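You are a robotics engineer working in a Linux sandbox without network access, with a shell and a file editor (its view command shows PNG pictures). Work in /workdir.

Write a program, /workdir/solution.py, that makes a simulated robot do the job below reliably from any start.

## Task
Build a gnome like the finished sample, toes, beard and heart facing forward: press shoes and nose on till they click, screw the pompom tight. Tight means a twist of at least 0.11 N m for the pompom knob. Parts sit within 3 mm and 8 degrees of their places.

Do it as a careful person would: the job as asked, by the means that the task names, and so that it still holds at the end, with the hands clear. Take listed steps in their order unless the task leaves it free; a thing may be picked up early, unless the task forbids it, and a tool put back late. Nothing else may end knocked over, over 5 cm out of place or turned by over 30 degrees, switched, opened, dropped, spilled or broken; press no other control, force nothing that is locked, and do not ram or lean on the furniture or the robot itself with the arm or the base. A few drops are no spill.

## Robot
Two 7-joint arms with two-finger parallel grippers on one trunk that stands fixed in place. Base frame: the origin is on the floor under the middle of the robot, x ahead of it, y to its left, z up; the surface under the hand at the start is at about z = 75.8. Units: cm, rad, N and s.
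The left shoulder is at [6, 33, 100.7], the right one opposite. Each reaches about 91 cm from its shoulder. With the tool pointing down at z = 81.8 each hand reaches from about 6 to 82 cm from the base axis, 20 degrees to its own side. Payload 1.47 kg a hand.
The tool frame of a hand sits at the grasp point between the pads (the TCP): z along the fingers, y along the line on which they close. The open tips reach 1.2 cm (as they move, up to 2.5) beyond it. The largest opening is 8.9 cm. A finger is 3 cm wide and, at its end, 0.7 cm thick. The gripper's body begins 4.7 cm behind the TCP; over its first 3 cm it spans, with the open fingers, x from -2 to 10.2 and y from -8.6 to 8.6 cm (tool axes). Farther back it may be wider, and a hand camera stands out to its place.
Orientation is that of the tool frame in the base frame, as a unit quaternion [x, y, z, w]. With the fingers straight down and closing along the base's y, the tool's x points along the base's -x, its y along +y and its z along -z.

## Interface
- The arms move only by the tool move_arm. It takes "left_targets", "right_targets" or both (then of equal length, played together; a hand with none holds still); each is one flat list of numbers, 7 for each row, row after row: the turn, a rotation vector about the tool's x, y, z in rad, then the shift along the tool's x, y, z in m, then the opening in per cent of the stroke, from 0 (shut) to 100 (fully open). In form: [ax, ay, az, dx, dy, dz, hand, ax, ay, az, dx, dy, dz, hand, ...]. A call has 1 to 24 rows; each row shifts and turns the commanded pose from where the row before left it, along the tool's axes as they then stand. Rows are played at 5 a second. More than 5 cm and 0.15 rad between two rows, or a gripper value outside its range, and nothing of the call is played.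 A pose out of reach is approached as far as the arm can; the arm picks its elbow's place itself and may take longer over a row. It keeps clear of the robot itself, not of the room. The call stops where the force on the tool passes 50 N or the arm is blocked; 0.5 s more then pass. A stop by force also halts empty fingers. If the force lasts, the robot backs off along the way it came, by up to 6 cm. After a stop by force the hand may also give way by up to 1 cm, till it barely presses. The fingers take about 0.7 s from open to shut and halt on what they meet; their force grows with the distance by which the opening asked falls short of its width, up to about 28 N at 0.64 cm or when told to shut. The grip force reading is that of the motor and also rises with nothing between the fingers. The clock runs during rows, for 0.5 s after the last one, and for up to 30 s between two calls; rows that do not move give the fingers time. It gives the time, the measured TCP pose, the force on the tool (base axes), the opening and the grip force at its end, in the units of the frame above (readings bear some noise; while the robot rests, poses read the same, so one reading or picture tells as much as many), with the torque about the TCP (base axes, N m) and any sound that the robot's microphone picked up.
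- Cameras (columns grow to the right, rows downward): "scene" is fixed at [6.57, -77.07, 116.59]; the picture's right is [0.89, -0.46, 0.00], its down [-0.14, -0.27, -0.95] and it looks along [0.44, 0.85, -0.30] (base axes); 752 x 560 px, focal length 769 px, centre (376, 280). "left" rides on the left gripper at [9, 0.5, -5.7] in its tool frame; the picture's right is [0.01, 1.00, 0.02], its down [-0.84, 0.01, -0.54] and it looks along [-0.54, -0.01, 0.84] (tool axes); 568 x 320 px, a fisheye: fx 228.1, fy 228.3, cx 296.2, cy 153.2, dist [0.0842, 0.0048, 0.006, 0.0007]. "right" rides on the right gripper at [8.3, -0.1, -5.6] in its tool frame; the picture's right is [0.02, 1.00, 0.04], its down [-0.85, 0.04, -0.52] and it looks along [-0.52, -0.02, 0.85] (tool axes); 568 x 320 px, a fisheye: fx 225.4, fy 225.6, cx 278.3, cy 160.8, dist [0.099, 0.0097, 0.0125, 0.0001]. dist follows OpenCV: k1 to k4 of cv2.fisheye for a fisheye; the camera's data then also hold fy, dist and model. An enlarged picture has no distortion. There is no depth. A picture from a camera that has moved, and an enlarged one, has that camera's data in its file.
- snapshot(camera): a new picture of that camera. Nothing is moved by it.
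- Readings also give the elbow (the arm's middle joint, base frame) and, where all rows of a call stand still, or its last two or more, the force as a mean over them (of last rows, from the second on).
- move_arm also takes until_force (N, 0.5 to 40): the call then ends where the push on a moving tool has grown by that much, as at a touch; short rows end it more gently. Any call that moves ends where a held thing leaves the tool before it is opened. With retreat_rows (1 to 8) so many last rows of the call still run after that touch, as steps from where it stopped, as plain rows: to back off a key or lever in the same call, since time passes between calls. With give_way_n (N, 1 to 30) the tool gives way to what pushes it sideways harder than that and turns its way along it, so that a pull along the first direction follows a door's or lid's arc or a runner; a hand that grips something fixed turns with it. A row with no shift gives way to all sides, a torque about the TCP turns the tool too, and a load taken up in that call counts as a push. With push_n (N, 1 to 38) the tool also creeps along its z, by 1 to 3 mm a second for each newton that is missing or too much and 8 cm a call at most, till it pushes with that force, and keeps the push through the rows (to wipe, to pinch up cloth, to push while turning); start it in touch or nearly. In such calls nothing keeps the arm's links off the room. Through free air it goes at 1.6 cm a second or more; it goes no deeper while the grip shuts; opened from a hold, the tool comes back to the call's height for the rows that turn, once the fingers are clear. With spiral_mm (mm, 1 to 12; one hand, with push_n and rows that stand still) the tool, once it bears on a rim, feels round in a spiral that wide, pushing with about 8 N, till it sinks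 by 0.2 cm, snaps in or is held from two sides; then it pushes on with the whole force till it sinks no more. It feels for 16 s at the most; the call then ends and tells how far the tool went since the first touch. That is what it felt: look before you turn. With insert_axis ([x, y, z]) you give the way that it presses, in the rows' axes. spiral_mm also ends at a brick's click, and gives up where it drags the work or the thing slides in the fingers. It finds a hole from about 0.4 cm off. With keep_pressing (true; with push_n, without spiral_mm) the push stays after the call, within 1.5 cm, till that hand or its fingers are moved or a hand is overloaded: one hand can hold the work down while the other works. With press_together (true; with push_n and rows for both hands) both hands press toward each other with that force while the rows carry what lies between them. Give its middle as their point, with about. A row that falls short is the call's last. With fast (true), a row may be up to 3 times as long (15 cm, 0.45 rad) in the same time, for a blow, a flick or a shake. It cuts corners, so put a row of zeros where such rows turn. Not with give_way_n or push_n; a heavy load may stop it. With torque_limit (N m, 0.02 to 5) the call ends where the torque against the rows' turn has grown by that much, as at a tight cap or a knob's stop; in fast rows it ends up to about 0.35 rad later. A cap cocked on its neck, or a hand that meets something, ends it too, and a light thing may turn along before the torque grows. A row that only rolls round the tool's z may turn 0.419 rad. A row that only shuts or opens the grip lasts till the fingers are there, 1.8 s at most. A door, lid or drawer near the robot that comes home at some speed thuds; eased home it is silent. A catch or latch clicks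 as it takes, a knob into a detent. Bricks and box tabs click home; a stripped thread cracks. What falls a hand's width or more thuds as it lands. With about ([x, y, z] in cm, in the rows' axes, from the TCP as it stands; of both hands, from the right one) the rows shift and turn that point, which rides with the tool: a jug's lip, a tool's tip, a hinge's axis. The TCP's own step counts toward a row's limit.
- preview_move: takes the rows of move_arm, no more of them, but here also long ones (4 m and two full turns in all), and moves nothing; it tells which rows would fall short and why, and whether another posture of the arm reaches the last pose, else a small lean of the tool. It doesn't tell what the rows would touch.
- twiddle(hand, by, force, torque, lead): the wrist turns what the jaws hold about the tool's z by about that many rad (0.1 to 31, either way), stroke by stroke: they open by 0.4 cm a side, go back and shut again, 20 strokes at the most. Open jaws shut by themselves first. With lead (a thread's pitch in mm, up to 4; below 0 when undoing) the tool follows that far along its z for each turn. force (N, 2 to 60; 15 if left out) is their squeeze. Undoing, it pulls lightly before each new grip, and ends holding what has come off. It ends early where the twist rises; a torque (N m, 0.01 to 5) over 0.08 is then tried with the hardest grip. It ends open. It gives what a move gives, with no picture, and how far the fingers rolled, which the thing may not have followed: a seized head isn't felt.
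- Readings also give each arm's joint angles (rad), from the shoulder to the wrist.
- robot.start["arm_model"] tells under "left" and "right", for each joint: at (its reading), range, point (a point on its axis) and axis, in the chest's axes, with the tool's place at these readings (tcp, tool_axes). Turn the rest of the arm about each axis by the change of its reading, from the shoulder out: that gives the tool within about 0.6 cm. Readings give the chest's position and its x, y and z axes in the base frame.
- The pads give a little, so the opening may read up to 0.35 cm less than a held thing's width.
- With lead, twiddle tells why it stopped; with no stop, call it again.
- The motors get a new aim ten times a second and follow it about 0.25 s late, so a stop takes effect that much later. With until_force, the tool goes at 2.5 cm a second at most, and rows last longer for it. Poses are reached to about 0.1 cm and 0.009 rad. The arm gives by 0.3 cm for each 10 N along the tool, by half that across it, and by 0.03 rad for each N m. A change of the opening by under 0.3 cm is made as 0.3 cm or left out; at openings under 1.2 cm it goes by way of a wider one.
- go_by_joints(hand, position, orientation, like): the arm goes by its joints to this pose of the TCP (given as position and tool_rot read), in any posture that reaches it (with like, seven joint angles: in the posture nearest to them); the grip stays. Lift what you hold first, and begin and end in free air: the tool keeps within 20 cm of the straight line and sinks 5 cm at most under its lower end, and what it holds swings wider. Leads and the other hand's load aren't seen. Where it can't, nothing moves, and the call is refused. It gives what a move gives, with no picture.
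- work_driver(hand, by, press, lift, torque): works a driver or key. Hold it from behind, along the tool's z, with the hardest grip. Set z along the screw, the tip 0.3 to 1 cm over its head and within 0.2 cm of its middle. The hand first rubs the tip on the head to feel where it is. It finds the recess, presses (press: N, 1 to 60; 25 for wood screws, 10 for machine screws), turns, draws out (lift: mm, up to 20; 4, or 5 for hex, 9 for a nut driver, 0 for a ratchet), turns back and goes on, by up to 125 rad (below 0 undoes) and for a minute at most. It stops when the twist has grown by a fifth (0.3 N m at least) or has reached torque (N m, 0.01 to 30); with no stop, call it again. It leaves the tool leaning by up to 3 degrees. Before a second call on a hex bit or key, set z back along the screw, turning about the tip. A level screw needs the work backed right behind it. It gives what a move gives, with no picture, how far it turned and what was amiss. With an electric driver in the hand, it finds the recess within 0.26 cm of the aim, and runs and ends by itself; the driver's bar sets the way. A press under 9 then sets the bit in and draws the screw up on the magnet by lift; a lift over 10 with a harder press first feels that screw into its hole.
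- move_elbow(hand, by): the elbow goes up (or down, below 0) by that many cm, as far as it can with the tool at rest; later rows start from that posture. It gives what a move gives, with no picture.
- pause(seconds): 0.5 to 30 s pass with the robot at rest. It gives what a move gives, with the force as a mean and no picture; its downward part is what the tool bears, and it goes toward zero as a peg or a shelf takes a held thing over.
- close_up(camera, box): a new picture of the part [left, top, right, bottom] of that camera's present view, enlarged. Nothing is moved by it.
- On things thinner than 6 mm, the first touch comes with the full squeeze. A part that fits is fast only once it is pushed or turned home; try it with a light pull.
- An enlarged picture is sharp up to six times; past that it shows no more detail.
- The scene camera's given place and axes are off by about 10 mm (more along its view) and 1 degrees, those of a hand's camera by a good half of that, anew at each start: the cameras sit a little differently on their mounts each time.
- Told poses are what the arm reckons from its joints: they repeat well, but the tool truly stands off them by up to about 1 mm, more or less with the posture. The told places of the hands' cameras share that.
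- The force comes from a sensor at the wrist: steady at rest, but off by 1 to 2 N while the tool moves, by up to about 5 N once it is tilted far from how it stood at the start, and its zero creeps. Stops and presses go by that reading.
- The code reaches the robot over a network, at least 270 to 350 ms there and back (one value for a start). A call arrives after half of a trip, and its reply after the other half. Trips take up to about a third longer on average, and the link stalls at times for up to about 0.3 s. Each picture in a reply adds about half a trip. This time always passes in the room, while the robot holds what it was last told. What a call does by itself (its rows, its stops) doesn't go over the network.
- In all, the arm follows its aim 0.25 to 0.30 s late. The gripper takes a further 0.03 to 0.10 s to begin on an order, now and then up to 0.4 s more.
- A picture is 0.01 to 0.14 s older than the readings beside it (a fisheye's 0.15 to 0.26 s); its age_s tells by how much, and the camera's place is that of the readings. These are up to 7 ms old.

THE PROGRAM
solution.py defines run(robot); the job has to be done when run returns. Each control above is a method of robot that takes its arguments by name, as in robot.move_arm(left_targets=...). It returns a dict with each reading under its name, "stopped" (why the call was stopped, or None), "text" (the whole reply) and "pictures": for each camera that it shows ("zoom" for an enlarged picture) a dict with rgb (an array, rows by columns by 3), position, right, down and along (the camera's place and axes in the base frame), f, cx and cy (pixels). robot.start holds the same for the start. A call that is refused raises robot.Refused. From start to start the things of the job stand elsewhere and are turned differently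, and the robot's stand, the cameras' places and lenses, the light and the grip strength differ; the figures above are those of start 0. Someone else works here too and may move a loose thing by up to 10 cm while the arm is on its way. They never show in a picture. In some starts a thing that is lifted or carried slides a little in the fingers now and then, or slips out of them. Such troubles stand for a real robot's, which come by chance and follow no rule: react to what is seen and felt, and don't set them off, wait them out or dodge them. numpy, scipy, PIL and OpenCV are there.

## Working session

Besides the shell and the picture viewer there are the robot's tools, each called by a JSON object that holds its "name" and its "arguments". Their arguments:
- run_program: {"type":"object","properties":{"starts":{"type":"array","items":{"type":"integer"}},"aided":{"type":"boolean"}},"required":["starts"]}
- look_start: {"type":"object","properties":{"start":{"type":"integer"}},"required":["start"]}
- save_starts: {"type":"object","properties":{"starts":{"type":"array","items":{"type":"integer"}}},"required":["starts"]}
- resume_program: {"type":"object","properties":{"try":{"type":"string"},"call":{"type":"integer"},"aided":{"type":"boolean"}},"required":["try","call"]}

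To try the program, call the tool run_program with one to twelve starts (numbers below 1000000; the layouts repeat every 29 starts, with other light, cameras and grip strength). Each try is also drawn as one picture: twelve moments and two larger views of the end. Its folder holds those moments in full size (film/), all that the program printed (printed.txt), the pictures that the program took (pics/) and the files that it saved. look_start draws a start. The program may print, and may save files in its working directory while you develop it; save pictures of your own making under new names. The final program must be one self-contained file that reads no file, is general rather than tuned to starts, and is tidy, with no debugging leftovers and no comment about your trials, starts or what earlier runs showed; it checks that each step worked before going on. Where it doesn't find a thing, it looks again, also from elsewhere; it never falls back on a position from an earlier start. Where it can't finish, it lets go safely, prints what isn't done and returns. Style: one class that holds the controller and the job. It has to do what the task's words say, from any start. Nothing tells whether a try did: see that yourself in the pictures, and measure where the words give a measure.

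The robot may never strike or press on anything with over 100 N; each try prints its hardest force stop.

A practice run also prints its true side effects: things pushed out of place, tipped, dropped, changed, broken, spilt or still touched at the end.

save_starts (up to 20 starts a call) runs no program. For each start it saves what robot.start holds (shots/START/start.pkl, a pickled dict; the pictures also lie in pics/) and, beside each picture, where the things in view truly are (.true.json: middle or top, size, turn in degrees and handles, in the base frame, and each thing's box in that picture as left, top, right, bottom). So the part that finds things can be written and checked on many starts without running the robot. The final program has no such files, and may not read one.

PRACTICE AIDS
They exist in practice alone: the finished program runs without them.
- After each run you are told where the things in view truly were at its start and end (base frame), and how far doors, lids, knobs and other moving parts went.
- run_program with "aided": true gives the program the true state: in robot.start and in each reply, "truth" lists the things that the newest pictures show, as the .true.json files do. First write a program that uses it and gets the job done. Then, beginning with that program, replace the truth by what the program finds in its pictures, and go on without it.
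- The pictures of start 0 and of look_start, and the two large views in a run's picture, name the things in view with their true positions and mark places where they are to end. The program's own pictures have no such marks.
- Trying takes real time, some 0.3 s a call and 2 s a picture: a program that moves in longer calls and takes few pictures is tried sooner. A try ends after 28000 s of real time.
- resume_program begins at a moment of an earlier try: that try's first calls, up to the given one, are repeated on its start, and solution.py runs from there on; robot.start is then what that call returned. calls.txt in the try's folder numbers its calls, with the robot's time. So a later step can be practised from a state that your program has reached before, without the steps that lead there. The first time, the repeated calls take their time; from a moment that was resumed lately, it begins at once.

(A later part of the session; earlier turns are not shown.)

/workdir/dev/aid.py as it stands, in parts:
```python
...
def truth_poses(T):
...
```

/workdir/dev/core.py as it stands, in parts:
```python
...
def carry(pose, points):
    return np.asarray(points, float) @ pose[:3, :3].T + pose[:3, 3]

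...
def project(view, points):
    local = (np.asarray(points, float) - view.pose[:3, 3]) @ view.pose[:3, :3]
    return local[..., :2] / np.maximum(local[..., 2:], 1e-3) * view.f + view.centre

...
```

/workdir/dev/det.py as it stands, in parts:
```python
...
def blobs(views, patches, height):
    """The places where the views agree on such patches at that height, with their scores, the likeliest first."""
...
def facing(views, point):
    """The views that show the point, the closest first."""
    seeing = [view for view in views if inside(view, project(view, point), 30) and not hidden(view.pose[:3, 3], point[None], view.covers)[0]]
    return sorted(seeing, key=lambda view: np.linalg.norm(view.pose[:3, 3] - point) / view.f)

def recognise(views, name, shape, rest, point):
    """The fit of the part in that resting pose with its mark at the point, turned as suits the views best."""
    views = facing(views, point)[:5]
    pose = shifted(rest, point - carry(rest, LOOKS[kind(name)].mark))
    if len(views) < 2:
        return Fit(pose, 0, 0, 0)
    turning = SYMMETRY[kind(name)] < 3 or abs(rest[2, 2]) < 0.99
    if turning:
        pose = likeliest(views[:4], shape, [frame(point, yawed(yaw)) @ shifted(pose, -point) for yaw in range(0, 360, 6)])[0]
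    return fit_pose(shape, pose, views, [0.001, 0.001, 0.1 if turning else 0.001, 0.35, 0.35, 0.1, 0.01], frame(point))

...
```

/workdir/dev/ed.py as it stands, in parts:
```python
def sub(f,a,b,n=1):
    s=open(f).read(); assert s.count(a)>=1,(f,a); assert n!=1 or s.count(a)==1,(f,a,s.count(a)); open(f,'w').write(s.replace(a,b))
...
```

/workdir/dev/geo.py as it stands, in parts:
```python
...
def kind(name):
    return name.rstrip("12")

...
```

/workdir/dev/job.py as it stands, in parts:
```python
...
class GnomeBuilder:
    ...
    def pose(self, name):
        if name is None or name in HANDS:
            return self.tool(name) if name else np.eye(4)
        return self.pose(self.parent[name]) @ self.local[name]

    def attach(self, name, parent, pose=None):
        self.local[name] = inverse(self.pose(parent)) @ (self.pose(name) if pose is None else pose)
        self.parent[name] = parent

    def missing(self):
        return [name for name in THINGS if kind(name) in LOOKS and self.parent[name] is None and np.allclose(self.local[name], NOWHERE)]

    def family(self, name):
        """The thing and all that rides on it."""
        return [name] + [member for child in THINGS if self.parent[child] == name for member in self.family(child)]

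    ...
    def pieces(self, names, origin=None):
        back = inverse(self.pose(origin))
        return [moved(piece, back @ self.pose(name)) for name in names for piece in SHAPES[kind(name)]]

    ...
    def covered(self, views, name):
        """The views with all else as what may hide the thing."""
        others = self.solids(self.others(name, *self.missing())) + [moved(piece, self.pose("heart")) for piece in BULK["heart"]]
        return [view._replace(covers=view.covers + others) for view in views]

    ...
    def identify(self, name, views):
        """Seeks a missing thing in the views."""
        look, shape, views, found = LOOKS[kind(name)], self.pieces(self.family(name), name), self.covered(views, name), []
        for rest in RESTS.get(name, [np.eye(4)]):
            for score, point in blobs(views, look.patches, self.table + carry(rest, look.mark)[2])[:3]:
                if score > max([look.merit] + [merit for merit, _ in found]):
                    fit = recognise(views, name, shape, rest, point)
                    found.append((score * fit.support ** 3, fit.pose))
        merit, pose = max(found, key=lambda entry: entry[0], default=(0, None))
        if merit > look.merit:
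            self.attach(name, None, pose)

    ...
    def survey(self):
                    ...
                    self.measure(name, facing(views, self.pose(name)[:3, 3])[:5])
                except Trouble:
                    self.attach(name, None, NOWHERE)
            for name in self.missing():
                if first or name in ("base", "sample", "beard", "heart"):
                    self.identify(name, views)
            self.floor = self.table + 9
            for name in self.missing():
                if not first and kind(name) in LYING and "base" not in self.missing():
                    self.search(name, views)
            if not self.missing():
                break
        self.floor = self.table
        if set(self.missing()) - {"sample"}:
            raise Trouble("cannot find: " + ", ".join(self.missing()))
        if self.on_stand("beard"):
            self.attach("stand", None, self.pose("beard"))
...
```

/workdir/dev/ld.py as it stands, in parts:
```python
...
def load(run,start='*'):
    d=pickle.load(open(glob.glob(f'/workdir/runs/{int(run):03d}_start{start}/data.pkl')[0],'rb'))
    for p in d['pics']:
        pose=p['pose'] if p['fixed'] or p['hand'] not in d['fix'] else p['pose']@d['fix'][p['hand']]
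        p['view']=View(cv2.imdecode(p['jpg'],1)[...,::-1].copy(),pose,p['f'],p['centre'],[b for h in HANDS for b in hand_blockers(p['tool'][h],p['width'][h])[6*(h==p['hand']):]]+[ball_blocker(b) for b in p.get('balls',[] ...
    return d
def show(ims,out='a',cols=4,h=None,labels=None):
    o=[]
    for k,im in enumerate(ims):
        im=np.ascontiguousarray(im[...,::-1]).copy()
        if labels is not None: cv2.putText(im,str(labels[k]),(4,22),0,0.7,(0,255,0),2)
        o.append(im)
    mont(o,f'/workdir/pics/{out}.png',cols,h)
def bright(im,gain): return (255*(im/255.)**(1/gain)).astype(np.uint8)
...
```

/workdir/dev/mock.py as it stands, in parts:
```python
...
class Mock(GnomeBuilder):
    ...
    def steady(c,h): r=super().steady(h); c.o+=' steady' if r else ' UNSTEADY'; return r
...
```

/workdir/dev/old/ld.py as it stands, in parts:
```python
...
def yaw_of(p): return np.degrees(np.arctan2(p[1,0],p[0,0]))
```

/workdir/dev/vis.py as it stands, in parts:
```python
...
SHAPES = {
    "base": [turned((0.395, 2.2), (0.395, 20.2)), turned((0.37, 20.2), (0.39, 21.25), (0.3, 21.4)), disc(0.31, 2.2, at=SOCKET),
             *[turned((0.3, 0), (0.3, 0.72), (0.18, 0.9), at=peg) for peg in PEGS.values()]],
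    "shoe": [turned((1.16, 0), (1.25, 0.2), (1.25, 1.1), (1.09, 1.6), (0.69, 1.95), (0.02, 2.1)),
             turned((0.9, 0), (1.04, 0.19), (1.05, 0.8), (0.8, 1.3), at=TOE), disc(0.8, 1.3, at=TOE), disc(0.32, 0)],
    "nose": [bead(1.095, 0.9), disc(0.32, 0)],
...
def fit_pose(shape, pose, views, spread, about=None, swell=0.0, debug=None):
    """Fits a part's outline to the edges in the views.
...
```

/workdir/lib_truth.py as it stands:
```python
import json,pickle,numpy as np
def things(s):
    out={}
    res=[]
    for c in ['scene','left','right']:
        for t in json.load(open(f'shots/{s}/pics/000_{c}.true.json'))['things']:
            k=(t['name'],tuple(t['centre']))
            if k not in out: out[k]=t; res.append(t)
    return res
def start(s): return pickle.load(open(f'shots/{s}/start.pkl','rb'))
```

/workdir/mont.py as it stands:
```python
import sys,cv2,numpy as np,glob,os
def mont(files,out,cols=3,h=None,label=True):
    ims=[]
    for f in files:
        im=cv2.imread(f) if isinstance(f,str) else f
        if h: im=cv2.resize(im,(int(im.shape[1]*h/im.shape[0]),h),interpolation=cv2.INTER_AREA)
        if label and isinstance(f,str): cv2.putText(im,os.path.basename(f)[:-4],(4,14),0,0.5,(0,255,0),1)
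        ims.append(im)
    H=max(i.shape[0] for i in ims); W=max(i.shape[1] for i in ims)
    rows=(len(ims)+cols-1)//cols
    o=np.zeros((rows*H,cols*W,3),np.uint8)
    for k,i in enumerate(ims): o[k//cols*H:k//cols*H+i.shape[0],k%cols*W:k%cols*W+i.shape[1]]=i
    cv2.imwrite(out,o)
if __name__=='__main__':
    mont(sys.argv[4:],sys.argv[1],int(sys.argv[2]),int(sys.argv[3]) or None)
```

```bash
cd /workdir/dev; cat aid.py mock.py mk.sh rundev.py lg.sh st.py ed.py t_dev.py mini.py
```

```text
import pickle,time,traceback
np.set_printoptions(suppress=True,linewidth=200,precision=2)
def column(xy,z0,z1,r):
    return lathe(*[(0.01,z1),(r,z1),(r,z0)],at=frame((*xy,0)),sides=int(8+r*8))
KEYS={'log slice base':'base','gnome body':'body','gnome beard':'beard','gnome hat':'hat','heart pick':'heart','gnome shoe':'shoe','gnome nose':'nose','pompom knob':'pompom','finished sample gnome':'sample','drying stand':'stand','sample sign':'sign'}
def truth_poses(T):
    out={}
    for t in T:
        key=KEYS.get(t['name'])
        if key is None or 'size' not in t: continue
        if key=='shoe': key='shoe2' if 'shoe1' in out else 'shoe1'
        p=frame((*t['centre'][:2],t['foot_top_z'][0]),yawed(t['yaw']-90))
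        if key[:4]=='shoe': p=p@frame((-0.65,0,0))
        if key=='beard': p=p@frame((-0.6,0,4.3))
        if key=='heart': p=frame(t['centre'],p[:3,:3]@ALONG_X)@frame((0,0,-5.95))
        out[key]=p
    return out

class Dev(GnomeBuilder):
    def __init__(self,robot):
        self.log,self.pics,self.fits,self.n,self.marks,self.ids=[],[],[],0,[],[]
        self.out=open('log.txt','w'); self.truth=None
        super().__init__(robot)
    def say(self,*a): print('#%d t%.0f'%(self.n,self.state['t']),*a,file=self.out,flush=True)
    def call(self,control,**a):
        self.n+=1
        try: stopped=super().call(control,**a)
        except Refusal as e: self.say('-- refused',e,a if control!='move_arm' else ''); raise
        r=self.state
        self.log.append((self.n,control,a,{k:v for k,v in r.items() if k not in('pictures','text','truth')}))
        extra=[l[:110] for l in r['text'].split('\n') if l.strip() and not l.startswith(('stops so far','t:','left_','right_','chest','left joints','right joints'))]
        if extra:
            h=a.get('hand') or ('left' if 'left_targets' in a else 'right'); self.show(h,'   '+control[:4],extra)
        return stopped
    def show(self,h,tag='',extra=()):
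        r=self.state
        self.say(tag,h[0],np.array(r[h+'_position']),'F',r[h+'_contact_force'],'tw %.2f'%self.twist(h),'w',r[h+'_grip_width'],*extra)
    def picture(self,hand,middle,half):
        zoom=self.robot.close_up
        class R:
            def close_up(_,**a): r=zoom(**a); self.truth=r.get('truth'); return r
        robot,self.robot=self.robot,R()
        try: v=super().picture(hand,middle,half)
        finally: self.robot=robot
        self.n+=1; self.ids.append(v.rgb)
        self.pics.append(dict(jpg=cv2.imencode('.jpg',v.rgb[...,::-1],[1,92])[1],pose=v.pose,f=v.f,centre=v.centre,tag='#%d'%self.n,hand=hand,tool={h:self.tool(h) for h in HANDS},width={h:self.width(h) for h in HANDS},fixed=hand in self.fix,balls=self.posed(OTHER[hand],self.joints(OTHER[hand]))[1][0,7:20],truth=self.truth))
        return v
    def against(self,name,pose):
        P=[p for n,p in truth_poses(self.truth or []).items() if kind(n)==kind(name)]
        T=[t for t in self.truth or [] if KEYS.get(t['name'])==kind(name) and 'size' in t]
        if not T: return ''
        c=carry(pose,CENTRES[kind(name)]); t=min(T,key=lambda t:np.linalg.norm(c-t['centre']))
        return 'err %s'%(c-t['centre']).round(1)+(' %.0f'%((yaw_of(pose)-t['yaw']+270)%360-180) if SYMMETRY[kind(name)]<3 else '')
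    def refine(self,name,views,spread,about,swell=0.0,guesses=()):
        before=self.pose(name); f=super().refine(name,views,spread,about,swell,guesses)
        idx=[[k for k,p in enumerate(self.ids) if p is v.rgb][0] for v in views]
        self.fits.append(dict(name=name,idx=idx,before=before,fit=tuple(f),spread=spread,about=about,swell=swell,poses={n:self.pose(n) for n in THINGS},family=self.family(name),eyes=[v.pose for v in views]))
        d=inverse(before)@f.pose
        self.say('  fit%d'%(len(self.fits)-1),name,self.parent[name],f.pose[:3,3].round(2),'%.1f'%yaw_of(f.pose),'d',d[:3,3].round(2),np.degrees(turn_of(d[:3,:3])).round(1),'sup %.2f len %.0f'%f[2:],self.against(name,f.pose))
        return f
    def identify(self,name,views):
        super().identify(name,views); self.say('  found',name,self.pose(name)[:3,3],'%.0f'%yaw_of(self.pose(name)),'up',self.pose(name)[2,:3])
    def tour(self,hand,ahead):
        v=super().tour(hand,ahead); self.say('  tour',hand,'edge %.0f table %.2f'%(self.edge[hand],self.table)); return v
    def feed(self,hand,goal,limit,step=0.2):
        k=len(self.log); p0=self.tool(hand)[:3,3]; f0=self.force(hand); ax=unit((goal-self.aim[hand])[:3,3])
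        push=super().feed(hand,goal,limit,step)
        self.say('  feed',' '.join('%.2f:%.0f'%((r[hand+'_position']-p0)@ax,(f0-r[hand+'_contact_force'])@ax) for *_,r in self.log[k:]),*['h %.2f'%self.height(n) for n in self.load(hand)[:1]])
        return push
    def spin(self,hand,angle,**o):
        s=super().spin(hand,angle,**o)
        if angle>0: self.show(hand,'  spin %.2f'%angle)
        return s
    def mark(self,what):
        self.say('==',what)
        self.marks.append((self.n,pickle.dumps({k:getattr(self,k) for k in 'aim exit opening lens mount fix edge table floor parent local clutter bench faults swell clicks clicked done'.split() if k!='lens'})))
    def install(self,name):
        self.mark(name)
        try: super().install(name)
        except Trouble as e: self.say('!!',e); raise
    surveys=0
    def survey(self):
        self.surveys+=1
        if self.surveys>5: raise SystemError('too many surveys')
        super().survey()
    def post_watcher(self,name): self.say('-- watcher'); super().post_watcher(name); self.say('  shift',self.watcher)
    def inspect(self,name): self.say('  inspect'); super().inspect(name)
    def squeeze(self): self.say('-- squeeze'); return super().squeeze()
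    def grip(self,hand,opening):
        w=super().grip(hand,opening)
        if opening==0 and w>.2: self.show(hand,'  grip',['G',self.state[hand+'_grasp_force'],'tilt %.0f'%np.degrees(np.arcsin(-self.tool(hand)[2,0]))])
        return w
    def clear_hands(self):
        try: super().clear_hands()
        except Trouble as e: self.say('!! clear',e); raise
    def set_down(self,name,takes):
        self.say('-- set down',name); super().set_down(name,takes)
    def save(self):
        pickle.dump({'pics':self.pics,'log':self.log,'truth':self.robot.start.get('truth'),'fix':self.fix,'mount':self.mount,'fits':self.fits,'marks':self.marks},open('data.pkl','wb'))
CENTRES={'base':(0,0,10.72),'sample':(0,0,11.5),'body':(0,0,3.3),'hat':(0,0,4.4),'beard':(.55,0,-.85),'heart':(0,0,5.95),'shoe':(.65,0,1.05),'nose':(0,0,1),'pompom':(0,0,1.4)}
import sys,os; sys.path.insert(0,'/workdir')
exec(compile(''.join(open(f'/workdir/dev/{f}.py').read() for f in 'core vis geo det job aid'.split()),'/workdir/solution.py','exec'))
os.chdir('/workdir')
from lib_truth import things,start
class Robot:
    class Refused(Exception): pass
    def __init__(s,n):
        s.start=start(n); s.st=dict(s.start,left_grasp_force=25,right_grasp_force=25); s.arm={h:read_arm(s.start,h) for h in HANDS}; s.cmd={}; s.stop={h:0 for h in HANDS}; s.n=0
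        for h in HANDS: s.put(h,forward(s.arm[h],np.array(s.st[h+'_joint angles']))[0][0],s.st[h+'_joint angles'])
    def put(s,h,pose,like):
        s.cmd[h]=pose; q=solve_joints(s.arm[h],pose[None],[like],8)[0][0]; p=forward(s.arm[h],q)[0][0]
        s.st={**s.st,h+'_joint angles':q,h+'_position':p[:3,3],h+'_tool_rot':Rotation.from_matrix(p[:3,:3]).as_quat(),'stopped':None}
        return s.st
    def go_by_joints(s,hand,position,like,orientation): s.n+=1; return s.put(hand,frame(position,Rotation.from_quat(orientation).as_matrix()),like)
    def move_arm(s,**a):
        h='left' if 'left_targets' in a else 'right'; s.n+=1
        for r in np.reshape(a[h+'_targets'],(-1,7)):
            s.cmd[h]=s.cmd[h]@frame(r[3:6]*100,turn(r[:3]))
            if abs(r[2])>.1: s.put(h,s.cmd[h],s.st[h+'_joint angles'])
        s.put(h,s.cmd[h],s.st[h+'_joint angles']); s.st[h+'_grip_width']=max(r[6]*FULL/100,s.stop[h])
        if 'torque_limit' in a:
            s.turns=getattr(s,'turns',0)+1
            if s.turns>1: s.st['stopped']='torque'; s.st[h+'_ft_torque']=np.array([0,0,.3])
        return s.st
class Mock(GnomeBuilder):
    o=''
    def survey(c):
        P=truth_poses(things(c.s)); z=c.table=c.floor=P['base'][2,3]; cl=[]
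        for h in HANDS: c.park(h)
        for n,p in P.items():
            if kind(n) in SHAPES and n in c.missing(): c.attach(n,None,p)
        if 'sign' in P: cl+=[carry(P['sign'],skin([block((0,0,2),np.array((1.1,4.5,2)))]))]
        if 'stand' in P: cl+=[carry(P['stand'],skin([block((0,0,.7),np.array((4,6.5,.7)))]))]
        c.clutter=np.vstack(cl); c.bench=ConvexHull([c.pose(n)[:2,3] for n in c.others('sample','stand',*c.missing())]).equations; c.attach('stand',None,P['beard'])
        c.done|=set(c.missing())-{'sample'}
        if os.environ.get('TOUR'):
            c.floor=z+25
            for h in HANDS: c.edge[h]=np.clip(P['beard'][0,3]+8,52,80); c.fix[h]=np.eye(4); c.tour(h,0)
            c.floor=z
    def look(c,*a): return View(0,np.eye(4),0,0)
    def watch(c,h,n,p,hd,*a):
        super().watch(h,n,p,hd,*a); e=p.mean(0)-(c.tool(h)@c.mount[h])[:3,3]
        if os.environ.get('W'): c.o+=' (%d %d)'%(min(abs((np.degrees(np.arctan2(e[1],e[0]))-w+180)%360-180) for w in hd),-np.degrees(np.arcsin(unit(e)[2])))
    def picture(c,*a): pass
    def refine(c,name,*a,**k): return Fit(c.pose(name),0,1,9)
    def grasp(c,name,take):
        c.robot.stop[take.hand]=take.grasp.width; c.o+=' %s:%s%.1f'%(name[:3],take.hand[0],take.cost); super().grasp(name,take)
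    def squeeze(c): c.o+=' SQ'; h=super().squeeze(); c.clicked.add('nose'); return h
    def bring(c,name,give): super().bring(name,give); c.o+='>%.1f'%give.cost
    def release(c,name,parent,way): h=c.parent[name]; super().release(name,parent,way); c.robot.stop[h]=0
    def steady(c,h): r=super().steady(h); c.o+=' steady' if r else ' UNSTEADY'; return r
    def set_down(c,name,takes): c.o+=' ['; c.down=1; super().set_down(name,takes); c.down=0; c.o+=']'
    down=0
    def clear_to(c,h,g): r=super().clear_to(h,g); c.o+='' if r else "'"; return r
    def feed(c,h,goal,limit,step=.2):
        ax=unit((goal-c.aim[h])[:3,3]); d=np.linalg.norm((goal-c.aim[h])[:3,3])
        d=d-.6 if c.down else min(d,c.height(c.load(h)[0])) if c.load(h) else .6
        c.move(h,shifted(c.aim[h],d*ax)); c.clicks+=limit in(15,12); return limit
if __name__=='__main__':
  for s in map(int,sys.argv[1:]):
    c=Mock(Robot(s)); c.s=s; t=time.time(); print=lambda *a:setattr(c,'o',c.o+' <%s>'%a)
    c.build(); sys.stdout.write(f'{s}{c.o} {c.robot.n} calls {time.time()-t:.0f}s\n'.replace(' <the gnome is built>',''))
#!/bin/sh
cd /workdir/dev; cat core.py vis.py geo.py det.py job.py "$@" > ../solution.py
def run(robot):
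    c=Dev(robot)
    try: c.build()
    except SystemError as e: print(e)
    finally: c.say('end'); c.save()
#!/bin/sh
# compact log: lg.sh run start
sed -e 's/stops so far: [0-9]*, the hardest at [0-9]* N//' /workdir/runs/$(printf %03d $1)_start$2/log.txt | grep -vE '^#[0-9]+ t[0-9]+ +(move|go_b) .* w [0-9.]+ *$' | grep -v ' found ' | sed -e 's/  */ /g; s/-0\. /0 /g; s/0\. /0 /g; s/\[ /[/g; s/ \]/]/g' | cut -c1-170
# one line per start: tries per insertion, troubles, weakest supports
import sys,re,glob
for f in sorted(glob.glob(f'/workdir/runs/{int(sys.argv[1]):03d}_start*/log.txt')):
    o=f.split('start')[1][:-8]+':'; 
    for l in open(f):
        w=l.split()
        if w[2]=='==': o+=' |'+w[3][:2]+w[3][-1]
        elif w[2]=='feed' and w[-2]=='h':
            o+='x' if int(w[-3].split(':')[1])>=2 and .6<float(w[-1])<19.6 else '.'
        elif w[2]=='!!': o+=' <%s %s>'%(w[0],' '.join(w[3:])[:34])
        elif w[2]=='--': o+='['+w[3][:2]+']'
        elif 'snap' in l: o+='*'
        elif w[2][:3]=='fit':
            s=float(w[w.index('sup')+1])
            if s<.66: o+=' (%s %s %.2f)'%(w[2][3:],w[3][:3],s)
    print(o)
def sub(f,a,b,n=1):
    s=open(f).read(); assert s.count(a)>=1,(f,a); assert n!=1 or s.count(a)==1,(f,a,s.count(a)); open(f,'w').write(s.replace(a,b))
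def between(f,a,b,new):
    s=open(f).read(); i=s.index(a); j=s.index(b,i) if b else len(s); open(f,'w').write(s[:i]+new+s[j:])
import sys; sys.argv=['x']; __name__='m'
exec(open('mock.py').read())
class MD(Mock,Dev):
    def call(s,c,**a):
        s.robot.st['text']='x'; return super().call(c,**a)
c=MD(Robot(2)); c.s=2; c.build(); c.save(); os.remove('data.pkl'); os.remove('log.txt')
import numpy as np
from scipy.spatial.transform import Rotation
np.set_printoptions(suppress=True,linewidth=200,precision=2)
class M:
    def __init__(s,robot,h): s.r=robot; s.h=h; s.st=robot.start
    def go(s,rows,tag='',quiet=False,**o):
        s.st=r=s.r.move_arm(**{s.h+'_targets':[float(v) for row in rows for v in row]},**o)
        if not quiet: s.show(tag)
        return r
    def show(s,tag):
        r,h=s.st,s.h
        extra=[l[:150] for l in r['text'].split('\n') if l.strip() and not l.startswith(('t:','left_','right_','chest','left joints','right joints'))]
        print(tag,'t%.0f'%r['t'],r[h+'_position'],'q7 %.2f'%r[h+'_joint angles'][6],'F',r[h+'_contact_force'],'T',r[h+'_ft_torque'],'w',r[h+'_grip_width'],*extra)
    def truth(s,*names):
        T=s.r.snapshot(camera='scene').get('truth') or []
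        print('   ',[(t['name'][-6:],t['centre'],t['yaw']) for t in T if any(n in t['name'] for n in names)])
```

```bash
cd /workdir/dev; export OMP_NUM_THREADS=1; python - <<'E'
from ed import *
sub('mock.py',"def steady(c,h): r=super().steady(h)","def steady(c,h,**k): r=super().steady(h,**k)")
sub('aid.py',"clicks clicked done'","clicks clicked done snags'")
E
(timeout 560 python mock.py 0 4 8 14 20 21 22 > /tmp/m1.txt 2>&1 &) ; timeout 560 python mock.py 10 11 12 18 25 23 24 > /tmp/m2.txt 2>&1; sleep 5; cat /tmp/m1.txt /tmp/m2.txt
```

```text
0 sho:r0.4>0.9 sho:l0.7>1.8 bod:r0.0>0.1 bea:l0.0>0.0 nos:r0.0>0.0 [>-0.4] bea:l0.0>0.0' hea:l0.3>1.1'' hat:l0.0>1.0 pom:r0.0>0.0 steady 357 calls 29s
4 sho:l0.9>3.1 sho:l2.5>3.6 bod:r0.0>0.1 bea:l0.0>0.0 nos:r0.0>0.0 [>0.6] bea:l0.2>0.7' hea:r0.3>1.0' hat:r0.0>1.0 pom:r0.0>0.0 steady 352 calls 28s
8 sho:r1.9>3.1 sho:r0.3>1.5 bod:r0.0>0.1 bea:l0.2>0.0 nos:r0.0>0.0 [>-0.1] bea:l0.1>0.2' hea:l0.4>1.8' hat:r0.5>1.1 pom:r0.5>0.5 steady 370 calls 23s
14 sho:r0.4>0.9 sho:r0.4>0.8 bod:r0.0>0.2 bea:l0.0>0.0 nos:r0.0>0.0 [>-0.1] bea:l0.0>0.1' hea:r1.5>2.2' hat:r0.0>1.0 pom:l0.5>0.5 steady 363 calls 28s
20 sho:r1.5>3.4' sho:l0.3>1.9 bod:l0.0>0.1 bea:l0.1>0.0 nos:r0.0>0.0 [>-0.5] bea:l0.0>0.1' [ hea:l0.7>1.6] hea:l0.3>1.1' hat:r0.0>1.0 pom:r0.0>0.0 steady 383 calls 40s
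21 sho:l0.6>1.0 sho:l1.5>3.8' bod:r0.0>0.1 bea:l0.1>0.0 nos:r0.2>0.0 [>-0.2] bea:l0.0>0.1' hea:r0.5>1.5' hat:r0.0>1.0 pom:r0.0>0.0 steady 362 calls 32s
22 sho:r1.1'>1.5 sho:r0.9>2.2 bod:r0.0>0.1 [ nos:l0.0>-0.3] bea:l0.0>0.0 nos:r0.0>0.0 [>-0.3] bea:l0.1>0.2' hea:r0.3>1.5' hat:r0.5>1.1 pom:r0.3>0.3 steady 388 calls 30s
10 sho:r1.0>2.3' [ sho:r2.0>3.4] sho:r0.3>1.5' bod:r0.0>0.2 [ nos:r0.5>0.0] bea:l0.0>0.0 nos:r0.0>0.0 [>0.9] bea:r0.2>0.3' [ hea:l0.4>1.6] hea:l0.2>1.8' [ bas:l0.3>0.3] [ hat:r0.0>1.0] hat:l0.5>1.2' [ pom:r0.0>-0.3] pom:l0.0>0.0 steady 495 calls 49s
11 sho:r0.4>0.9' sho:r0.1>3.2'' bod:r0.0>0.1 bea:l0.5>0.0 nos:r0.0>0.0 [>0.1] bea:l0.2>0.2' hea:l0.2>2.0' hat:r0.5>1.1 pom:r0.0>0.2 steady 374 calls 16s
12 sho:l0.2>1.4 sho:r0.5>1.4' bod:r0.0>0.1 bea:r0.3>0.0 nos:l0.0>0.0 [>-0.1] bea:l0.0>0.1' hea:r0.3>1.1' hat:r0.0>1.0 pom:l0.0>0.0 steady 370 calls 26s
18 sho:l0.4>0.9 sho:l0.4>0.8 bod:r0.1>0.2 bea:l0.0>0.0 nos:r0.0>0.0 [>-0.1] bea:l0.0>0.2' hea:r0.4>1.1' hat:l0.0>1.0 pom:r1.6>1.6 steady 365 calls 28s
25 sho:r0.4>0.9 sho:r0.4>0.8 bod:r0.0>0.1 bea:r0.0>0.0 nos:l0.1>0.0 [>0.2] bea:l0.0>0.1' [ hea:r0.4>0.9] hea:r0.3>1.1' hat:r0.0>1.0 pom:r0.0>0.1 steady 378 calls 34s
23 sho:r3.2>5.1' sho:l0.7>3.0' bod:r0.0>0.1 bea:l0.0>0.0 nos:r0.0>0.0 [>0.0] bea:r0.2>0.3' hea:r0.3'>1.0' hat:r0.0>1.0 pom:l0.0>0.0 steady 348 calls 28s
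24 sho:r0.7>2.6' sho:r0.2>1.5 bod:r0.0>0.1 bea:l0.0>0.0 nos:r0.2>0.0 [>0.2] bea:r0.3>0.3' hea:r0.3>1.1' hat:r0.0>1.0 pom:r0.0>0.0 steady 357 calls 27s
```

```bash
cd /workdir/dev; cat ld.py t_det.py mkreplay.py; ls ../runs
```

```text
import sys,pickle,glob; sys.path.insert(0,'/workdir')
exec(compile(''.join(open(f'/workdir/dev/{f}.py').read() for f in 'core vis geo det job aid'.split()),'/workdir/solution.py','exec'))
from mont import mont
def load(run,start='*'):
    d=pickle.load(open(glob.glob(f'/workdir/runs/{int(run):03d}_start{start}/data.pkl')[0],'rb'))
    for p in d['pics']:
        pose=p['pose'] if p['fixed'] or p['hand'] not in d['fix'] else p['pose']@d['fix'][p['hand']]
        p['view']=View(cv2.imdecode(p['jpg'],1)[...,::-1].copy(),pose,p['f'],p['centre'],[b for h in HANDS for b in hand_blockers(p['tool'][h],p['width'][h])[6*(h==p['hand']):]]+[ball_blocker(b) for b in p.get('balls',[])])
    return d
def show(ims,out='a',cols=4,h=None,labels=None):
    o=[]
    for k,im in enumerate(ims):
        im=np.ascontiguousarray(im[...,::-1]).copy()
        if labels is not None: cv2.putText(im,str(labels[k]),(4,22),0,0.7,(0,255,0),2)
        o.append(im)
    mont(o,f'/workdir/pics/{out}.png',cols,h)
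def bright(im,gain): return (255*(im/255.)**(1/gain)).astype(np.uint8)
def showp(P,idx,out='a',cols=4,h=None,gain=1):
    show([bright(P[i]['view'].rgb,gain) for i in idx],out,cols,h,[f"{i} {P[i]['tag']}" for i in idx])
def rect(view,o,a,b,ra,rb,ppc=30,grid=1.0,gain=1.0):
    u=np.arange(ra[0],ra[1],1/ppc); v=np.arange(rb[1],rb[0],-1/ppc)
    X=np.array(o)+u[None,:,None]*np.array(a)+v[:,None,None]*np.array(b)
    uv=project(view,X).astype(np.float32)
    im=bright(cv2.remap(view.rgb,uv[...,0],uv[...,1],cv2.INTER_CUBIC),gain)
    if grid:
        ov=im.copy()
        for k in np.arange(np.ceil(ra[0]/grid),ra[1]/grid):
            x=int(round((k*grid-ra[0])*ppc)); cv2.line(ov,(x,0),(x,len(v)),(0,255,255) if k else (255,0,0),1)
        for k in np.arange(np.ceil(rb[0]/grid),rb[1]/grid):
            y=int(round((rb[1]-k*grid)*ppc)); cv2.line(ov,(0,y),(len(u),y),(0,255,255) if k else (255,0,0),1)
        im=cv2.addWeighted(im,0.75,ov,0.25,0)
        st=max(1,int(np.ceil(34/(ppc*grid))))
        for k in np.arange(np.ceil(ra[0]/grid),ra[1]/grid):
            if k%st==0: cv2.putText(im,'%g'%round(k*grid,2),(int((k*grid-ra[0])*ppc)-6,len(v)-4),0,0.4,(255,255,0),1)
        for k in np.arange(np.ceil(rb[0]/grid),rb[1]/grid):
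            if k%st==0: cv2.putText(im,'%g'%round(k*grid,2),(0,int((rb[1]-k*grid)*ppc)+4),0,0.4,(255,255,0),1)
    return im
def fit_case(d,k):
    """shape and covered views of logged fit k"""
    f=d['fits'][k]; P=f['poses']; back=inverse(P[f['name']])
    shape=[moved(p,back@P[n]) for n in f['family'] for p in SHAPES[kind(n)]]
    oth=[moved(p,P[n]) for n in P if n not in f['family'] and not np.allclose(P[n],NOWHERE) for p in SHAPES[kind(n)]+BULK.get(n,[])]
    oth+=[moved(p,P['heart']) for p in BULK['heart']]
    V=[d['pics'][i]['view'] for i in f['idx']]
    return f,shape,[v._replace(covers=v.covers+oth,pose=e) for v,e in zip(V,f.get('eyes',[v.pose for v in V]))]
def drawn(view,shape,poses,gain=1.5):
    im=bright(view.rgb,gain).copy()
    for pose,col in zip(poses,[(0,255,0),(255,0,255),(0,255,255)]):
        for p in project(view,seen_outline(view,[moved(q,pose) for q in shape],0.12)[0]):
            cv2.circle(im,tuple(np.rint(p*16).astype(int).tolist()),16,col,-1,cv2.LINE_AA,4)
    return im
def showf(d,ks,out='a',cols=4,h=None,gain=1.5):
    ims,lab=[],[]
    for k in ks:
        f,shape,views=fit_case(d,k)
        for v,i in zip(views,f['idx']): ims.append(drawn(v,shape,[f['fit'][0]],gain)); lab.append(f"f{k} {d['pics'][i]['tag']}")
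    show(ims,out,cols,h,lab)
def calls(d,a,b):
    for n,c,arg,r in d['log']:
        if a<=n<=b:
            h=arg.get('hand') or ('left' if 'left_targets' in arg else 'right'); R=Rotation.from_quat(r[h+'_tool_rot']).as_matrix()
            print(n,'t%.0f'%r['t'],c[:4],h[0],np.array(r[h+'_position']),'z',R[:,2].round(2),'F',r[h+'_contact_force'],'w',r[h+'_grip_width'],r[h+'_grasp_force'],r.get('heard') or '',(r['stopped'] or '')[:50])
def story(d,names,tol=0.25,ytol=2.5):
    """changes of the true places over the pictures"""
    last={}
    for p in d['pics']:
        o=''
        for t in p['truth'] or []:
            k=KEYS.get(t['name'])
            if k in names and 'size' in t:
                if k not in last or np.linalg.norm(np.subtract(t['centre'],last[k]['centre']))>tol or abs((t['yaw']-last[k]['yaw']+180)%360-180)>ytol:
                    last[k]=t; o+=' %s%s %.0f'%(k,t['centre'],t['yaw'])
        if o: print(p['tag'],o)
def revive(run,s,k):
    """a builder in the state of mark k"""
    import os; d=load(run,s); n,blob=d['marks'][k]; st=pickle.load(open(f'/workdir/shots/{s%29}/start.pkl','rb'))
    r=[r for m,c,a,r in d['log'] if m<=n][-1]; st['chest position']=r['chest position']
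    class R: start=st
    c=GnomeBuilder(R); c.state=r; c.__dict__.update(pickle.loads(blob)); return c,d
def misses(d,k,gain=1.2,size=800):
    f,shape,views=fit_case(d,k); dbg={}; fit=fit_pose(shape,f['fit'][0],views,[.002]*3+[.02]*3+[.01],None,f['fit'][1],dbg); i=0; ims=[]
    for v,(P,N) in zip(views,dbg['keep']):
        z=size/568; im=cv2.resize(bright(v.rgb,gain),None,fx=z,fy=z)
        for p,g,t in zip(project(v,P),dbg['good'][i:],dbg['top'][i:]):
            cv2.circle(im,tuple(np.rint(((p+.5)*z-.5)*16).astype(int).tolist()),14,(0,255,0) if g else (255,0,0) if t>4 else (0,80,255),-1,cv2.LINE_AA,4)
        i+=len(P); ims.append(im)
    return ims
import sys; sys.path.insert(0,'/workdir')
from ld import *
for f in 'geo det job aid'.split(): exec(open(f'/workdir/dev/{f}.py').read())
import os; os.chdir('/workdir')
from lib_truth import things
for s in map(int,sys.argv[1:]):
    d=load(7,s); 
    V=[p['view']._replace(pose=p['view'].pose@d['fix'][p['hand']],covers=hand_blockers(p['tool'][p['hand']] if isinstance(p['tool'],dict) else p['tool'],8.88)) for p in d['pics']]
    T=d['start'].get('truth') or things(s%29); P=truth_poses(T); z=P['base'][2,3]; o=str(s); t=time.time(); known=[]
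    for k in [*MARKS,'shoe']:
        rest=RESTS.get(k,[np.eye(4)])[0]; W=[v._replace(covers=v.covers+known) for v in V]
        o+=f' |{k}'; R=[]
        for sc,b in blobs(W,PATCHES[k],z+carry(rest,MARKS[k])[2])[:3]:
            f=recognise(W,k,rest,b); o+=' %.2f/%.2f'%(sc,f.support); R.append((sc*f.support**3,f.pose))
            D=min((inverse(P[n])@f.pose for n in P if kind(n)==k),key=lambda D:np.linalg.norm(D[:3,3]))
            if np.linalg.norm(D[:3,3])<2: o+='*(%.2f %.0f)'%(np.linalg.norm(D[:3,3]),np.degrees(np.linalg.norm(turn_of(D[:3,:3])))*(SYMMETRY[k]<3))
        known+=[moved(p,max(R,key=lambda r:r[0])[1]) for p in SHAPES[k]+[SLICE]*(k=='base')]
    print(o,'%.1fs'%(time.time()-t))
    C=carve(V,known,z); H=np.zeros(GRID[::3,::3].shape[:2]); np.maximum.at(H,tuple(np.rint((C[:,:2]-[15,-62])/1.2).astype(int).T),C[:,2]-z)
    im=np.nan_to_num(np.exp(np.nanmedian(layer(V,map(tones,V),z+1),0))[...,:1]-8).clip(0,255).astype(np.uint8).repeat(3,2)
    H=cv2.resize(H,im.shape[1::-1],interpolation=cv2.INTER_NEAREST); im[H>0]=cv2.applyColorMap((H*10).astype(np.uint8),cv2.COLORMAP_JET)[H>0]
    cv2.imwrite(f'/tmp/c{s}.png',im[::-1,::-1])
# replay logged calls a..b of a run, printing the truth after each
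exec(open('ld.py').read())
run_,s,a,b=map(int,sys.argv[1:5]); names=sys.argv[5].split(','); cam=sys.argv[6] if len(sys.argv)>6 else 'scene'
d=load(run_,s); L=[(n,c,arg) for n,c,arg,r in d['log'] if a<n<=b]
open('/workdir/solution.py','w').write(f'''import numpy as np
L={L!r}
def run(robot):
    for n,c,a in L:
        r=getattr(robot,c)(**a); h=a.get('hand') or ('left' if 'left_targets' in a else 'right')
        T=robot.snapshot(camera={cam!r})['truth']
        print(n,r[h+'_position'][2],r[h+'_contact_force'],r[h+'_grip_width'],*['%s %s %.0f'%(k,t['centre'],t['yaw']) for t in T for k in {names!r} if t['name'].endswith(k)])
''')
003_start0
004_start0
005_start29
006_start0
007_start136
007_start162
007_start33
007_start37
007_start68
007_start98
008_start0
009_start0
010_start0
011_start0
011_start1
011_start3
012_start292
012_start294
012_start295
012_start296
012_start297
012_start298
012_start299
012_start300
012_start301
012_start302
013_start292
013_start294
013_start295
013_start296
013_start297
013_start298
013_start299
013_start300
013_start301
013_start302
014_start292
015_start295
016_start294
017_start303
017_start304
017_start305
017_start306
017_start307
017_start308
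017_start309
017_start310
018_start303
```

```bash
cd /workdir/dev; cat > t_id.py <<'E'
exec(open('ld.py').read())
import os
def case(run,s):
    d=load(run,s); st=pickle.load(open(f'/workdir/shots/{s%29}/start.pkl','rb'))
    class R: start=st
    c=GnomeBuilder(R); P=truth_poses(d['truth']); 
    for p in d['pics'][:18]:
        for k,v in truth_poses(p['truth'] or []).items():
            if kind(k)!='shoe': P.setdefault(k,v)
    c.table=P['base'][2,3]
    V=[p['view'] for k,p in enumerate(d['pics'][:18]) if k not in (0,9)]
    o=str(s)
    for name in c.missing():
        look, shape, views, found = LOOKS[kind(name)], c.pieces(c.family(name), name), c.covered(V, name), []
        for rest in RESTS.get(name, [np.eye(4)]):
            for score, point in blobs(views, look.patches, c.table + carry(rest, look.mark)[2])[:3]:
                fit = recognise(views, name, shape, rest, point)
                D=min([np.linalg.norm((P[n]-fit.pose)[:3,3]) for n in P if kind(n)==kind(name)],default=99)
                found.append((score,fit.support,D<1.5,fit.pose))
        T=[f for f in found if f[2]]; F=[f for f in found if not f[2]]
        m=lambda f:f[0]*f[1]**2
        t=max(T,key=m,default=(0,0)); f=max(F,key=m,default=(0,0))
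        print(s,name,*['%.3f'%x for x in (*t[:2],*f[:2])],file=out,flush=True)
        c.attach(name,None,max(T or F,key=m)[3])
out=open('/tmp/id_%s.txt'%sys.argv[1],'w')
for s in map(int,sys.argv[2:]): case(int(sys.argv[1]),s)
E
export OMP_NUM_THREADS=1; (timeout 570 python t_id.py 13 292 294 295 296 297 298 299 300 301 302 &) ; time timeout 570 python t_id.py 17 303 304 305 306 307 308 309 310; sleep 30; cat > /tmp/idsum.py <<'E'
import numpy as np,glob,collections
D=collections.defaultdict(list)
for f in glob.glob('/tmp/id_*.txt'):
    for l in open(f):
        w=l.split(); D[w[1].rstrip('12')].append([float(w[0])]+[float(x) for x in w[2:]])
np.set_printoptions(precision=2,suppress=True,linewidth=200)
for k,v in D.items():
    v=np.array(v); t=v[:,1]*v[:,2]**2; f=v[:,3]*v[:,4]**2
    print(k,len(v),'true',np.sort(t)[:4],v[t.argmin(),0],'med %.2f'%np.median(t),'minsup %.2f'%v[:,2].min(),'false',np.sort(f)[-4:],'maxsup %.2f'%v[:,4].max())
E
python /tmp/idsum.py
```

```text
base 18 true [0.44 0.46 0.46 0.47] 307.0 med 0.58 minsup 0.79 false [0.01 0.01 0.02 0.02] maxsup 0.22
sample 18 true [0.23 0.24 0.24 0.27] 302.0 med 0.34 minsup 0.71 false [0.01 0.02 0.02 0.02] maxsup 0.27
hat 18 true [0.42 0.44 0.48 0.5 ] 296.0 med 0.54 minsup 0.92 false [0.05 0.05 0.05 0.05] maxsup 0.39
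body 18 true [0.21 0.25 0.3  0.33] 304.0 med 0.45 minsup 0.77 false [0.03 0.03 0.04 0.05] maxsup 0.44
beard 18 true [0.21 0.23 0.25 0.26] 301.0 med 0.28 minsup 0.69 false [0.02 0.02 0.02 0.02] maxsup 0.34
heart 18 true [0.34 0.34 0.39 0.41] 300.0 med 0.47 minsup 0.84 false [0.12 0.12 0.13 0.16] maxsup 0.65
pompom 18 true [0.54 0.59 0.61 0.61] 297.0 med 0.68 minsup 0.98 false [0.08 0.08 0.08 0.09] maxsup 0.50
nose 18 true [0.49 0.49 0.49 0.51] 304.0 med 0.61 minsup 0.93 false [0.04 0.07 0.08 0.11] maxsup 0.59
shoe 35 true [0.   0.05 0.19 0.2 ] 296.0 med 0.35 minsup 0.00 false [0.1 0.1 0.1 0.1] maxsup 0.55
real	5m49.609s
user	5m47.685s
sys	0m0.437s
```

```bash
grep shoe /tmp/id_*.txt | awk '{print $0, $3*$4*$4}' | sort -k7 -n | head -8; grep shoe /tmp/id_*.txt | awk '{print $0, $5*$6*$6}' | sort -k7 -n | tail -5;  grep heart /tmp/id_*.txt | awk '{print $0, $5*$6*$6}' | sort -k7 -n | tail -4; grep body /tmp/id_*.txt | awk '{print $0, $3*$4*$4}' | sort -k7 -n | head -3; grep -E "found shoe" /workdir/runs/013_start296/log.txt
```

```text
/tmp/id_13.txt:296 shoe2 0.404 0.000 0.307 0.510 0
/tmp/id_17.txt:303 shoe2 0.523 0.307 0.330 0.518 0.0492922
/tmp/id_13.txt:292 shoe2 0.487 0.622 0.376 0.453 0.188413
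/tmp/id_13.txt:292 shoe1 0.568 0.590 0.376 0.453 0.197721
/tmp/id_17.txt:310 shoe2 0.542 0.622 0.290 0.283 0.209691
/tmp/id_17.txt:310 shoe1 0.516 0.650 0.327 0.217 0.21801
/tmp/id_13.txt:299 shoe2 0.619 0.605 0.354 0.543 0.226569
/tmp/id_17.txt:305 shoe2 0.486 0.709 0.379 0.517 0.244303
/tmp/id_17.txt:304 shoe2 0.658 0.780 0.331 0.549 0.0997637
/tmp/id_17.txt:305 shoe1 0.549 0.768 0.379 0.517 0.101303
/tmp/id_17.txt:305 shoe2 0.486 0.709 0.379 0.517 0.101303
/tmp/id_13.txt:299 shoe1 0.597 0.693 0.354 0.543 0.104377
/tmp/id_13.txt:299 shoe2 0.619 0.605 0.354 0.543 0.104377
/tmp/id_13.txt:292 heart 0.642 0.854 0.485 0.496 0.119318
/tmp/id_17.txt:310 heart 0.628 0.890 0.520 0.487 0.123328
/tmp/id_17.txt:307 heart 0.675 0.854 0.318 0.647 0.133118
/tmp/id_17.txt:306 heart 0.678 0.887 0.481 0.581 0.162367
/tmp/id_17.txt:304 body 0.345 0.774 0.332 0.000 0.206681
/tmp/id_13.txt:299 body 0.411 0.784 0.305 0.112 0.252624
/tmp/id_13.txt:301 body 0.384 0.881 0.284 0.347 0.298046
#77 t132   found shoe1 [38.99  8.61 76.53] -27 up [-0.  0.  1.]
#77 t132   found shoe2 [0. 0. 0.] 0 up [0. 0. 1.]
#143 t254   found shoe2 [ 32.8  -45.39  76.55] -120 up [-0.  0.  1.]
```

```bash
cd /workdir/dev; export OMP_NUM_THREADS=1; cat > /tmp/a.py <<'E'
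exec(open('ld.py').read())
ims=[]
for run,s,name in ((17,303,'shoe2'),(13,292,'shoe2')):
    d=load(run,s); P=truth_poses(d['truth']); z=P['base'][2,3]
    V=[p['view'] for k,p in enumerate(d['pics'][:18]) if k not in (0,9)]
    for nm in ('shoe1','shoe2'):
        pt=carry(P[nm],(0.6,0,1)); f=recognise(V,'shoe',SHAPES['shoe'],np.eye(4),pt); W=facing(V,pt)[:5]
        g=fit_pose(SHAPES['shoe'],P[nm],W,[.001,.001,.1,.35,.35,.1,.01])
        print(s,nm,P[nm][:3,3],yaw_of(P[nm]),f.pose[:3,3],yaw_of(f.pose),f.support,g.support,len(facing(V,pt)))
        for v in W+W[:1]*(5-len(W)):
            c=project(v,pt); h=int(v.f*4/np.linalg.norm(v.pose[:3,3]-pt)); im=np.pad(bright(v.rgb,1.3),((99,99),(99,99),(0,0))); x,y=np.rint(c).astype(int)+99
            ims.append(cv2.resize(im[y-h:y+h,x-h:x+h],(200,200),interpolation=cv2.INTER_CUBIC))
show(ims,cols=5)
E
python /tmp/a.py
```

```text
303 shoe1 [73.09 -4.52 75.4 ] 19.999999999999996 [73.08 -4.54 75.1 ] 17.338897061185055 0.7727272727272727 0.7749445676274944 10
303 shoe2 [ 53.48 -23.54  75.4 ] 137.00000000000003 [ 53.45 -23.64  75.3 ] 136.7206201418011 0.6707865168539325 0.6775280898876405 6
292 shoe1 [ 27.51 -35.24  75.6 ] 100.0 [ 27.65 -35.23  75.52] 99.52000368240819 0.6160092807424594 0.617169373549884 5
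292 shoe2 [40.99 10.53 75.6 ] 155.00000000000003 [41.03 10.51 75.76] 155.4981164741132 0.568561872909699 0.5590200445434298 9
```

View /workdir/pics/a.png

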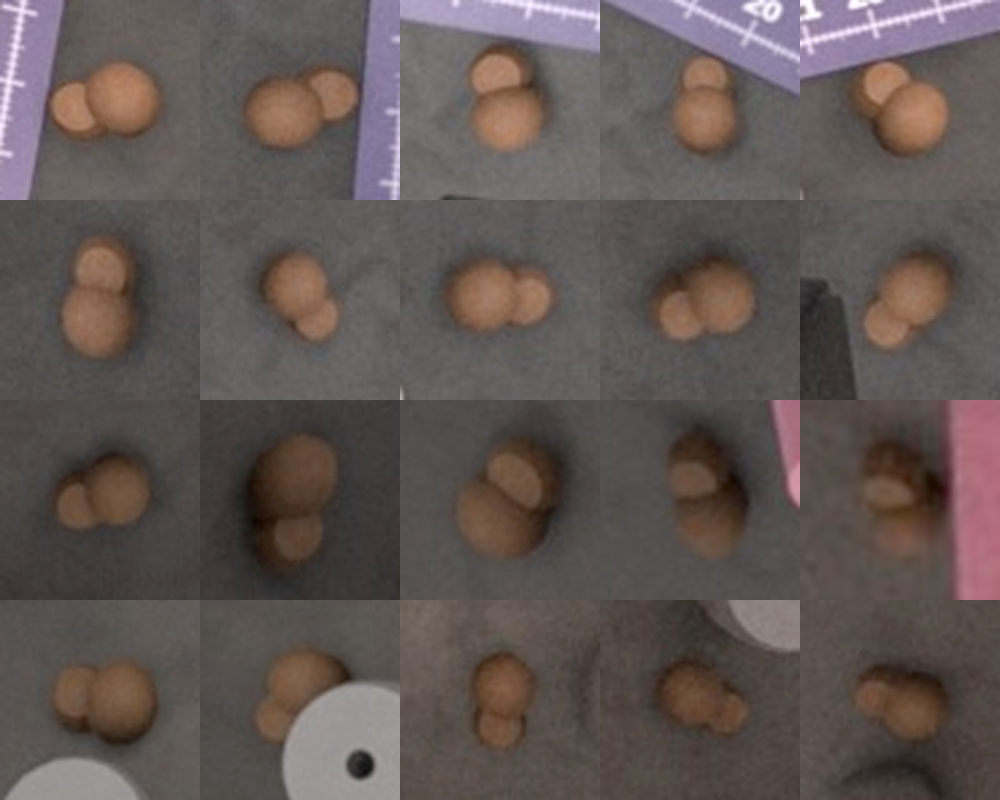

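```bash
cd /workdir/dev; export OMP_NUM_THREADS=1; python - <<'E'
from ed import *
sub('det.py',"for yaw in range(0, 360, 6)])[0]\n    return fit_pose(shape, pose, views, [0.001","for yaw in range(0, 360, 6)], 0.9)[0]\n    return fit_pose(shape, pose, views, [0.001")
import re
s=open('det.py').read()
for k,m in dict(base=.12,sample=.08,hat=.17,body=.11,beard=.08,heart=.22,pompom=.25,nose=.25,shoe=.14).items():
    s=re.sub(r'("%s": Look\(\([^)]*\), )[0-9.]+'%k,r'\g<1>%g'%m,s)
open('det.py','w').write(s)
sub('job.py','score * fit.support ** 3','score * fit.support ** 2')
sub('job.py','''if not first and kind(name) in LYING and "base" not in self.missing():''','''if kind(name) in LYING and not {"base", "sample"} & set(self.missing()) and (ahead or not first):''')
sub('t_id.py',"for name in c.missing():\n","for name in c.missing():\n        if name in ('hat','body','pompom','nose') and name in P: c.attach(name,None,P[name]); continue\n")
E
(timeout 570 python t_id.py 13 292 294 295 296 297 298 299 300 301 302 &) ; time timeout 570 python t_id.py 17 303 304 305 306 307 308 309 310; sleep 60; python /tmp/idsum.py
```

```text
base 18 true [0.45 0.46 0.47 0.48] 307.0 med 0.58 minsup 0.79 false [0.02 0.02 0.02 0.02] maxsup 0.25
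sample 18 true [0.24 0.24 0.27 0.28] 297.0 med 0.34 minsup 0.84 false [0.02 0.02 0.02 0.02] maxsup 0.28
beard 18 true [0.21 0.24 0.25 0.25] 301.0 med 0.28 minsup 0.69 false [0.02 0.02 0.02 0.03] maxsup 0.35
heart 18 true [0.33 0.34 0.39 0.4 ] 300.0 med 0.47 minsup 0.84 false [0.12 0.12 0.14 0.16] maxsup 0.66
shoe 36 true [0.   0.18 0.2  0.21] 296.0 med 0.34 minsup 0.00 false [0.11 0.11 0.11 0.11] maxsup 0.55
real	5m16.583s
user	5m14.929s
sys	0m0.427s
```

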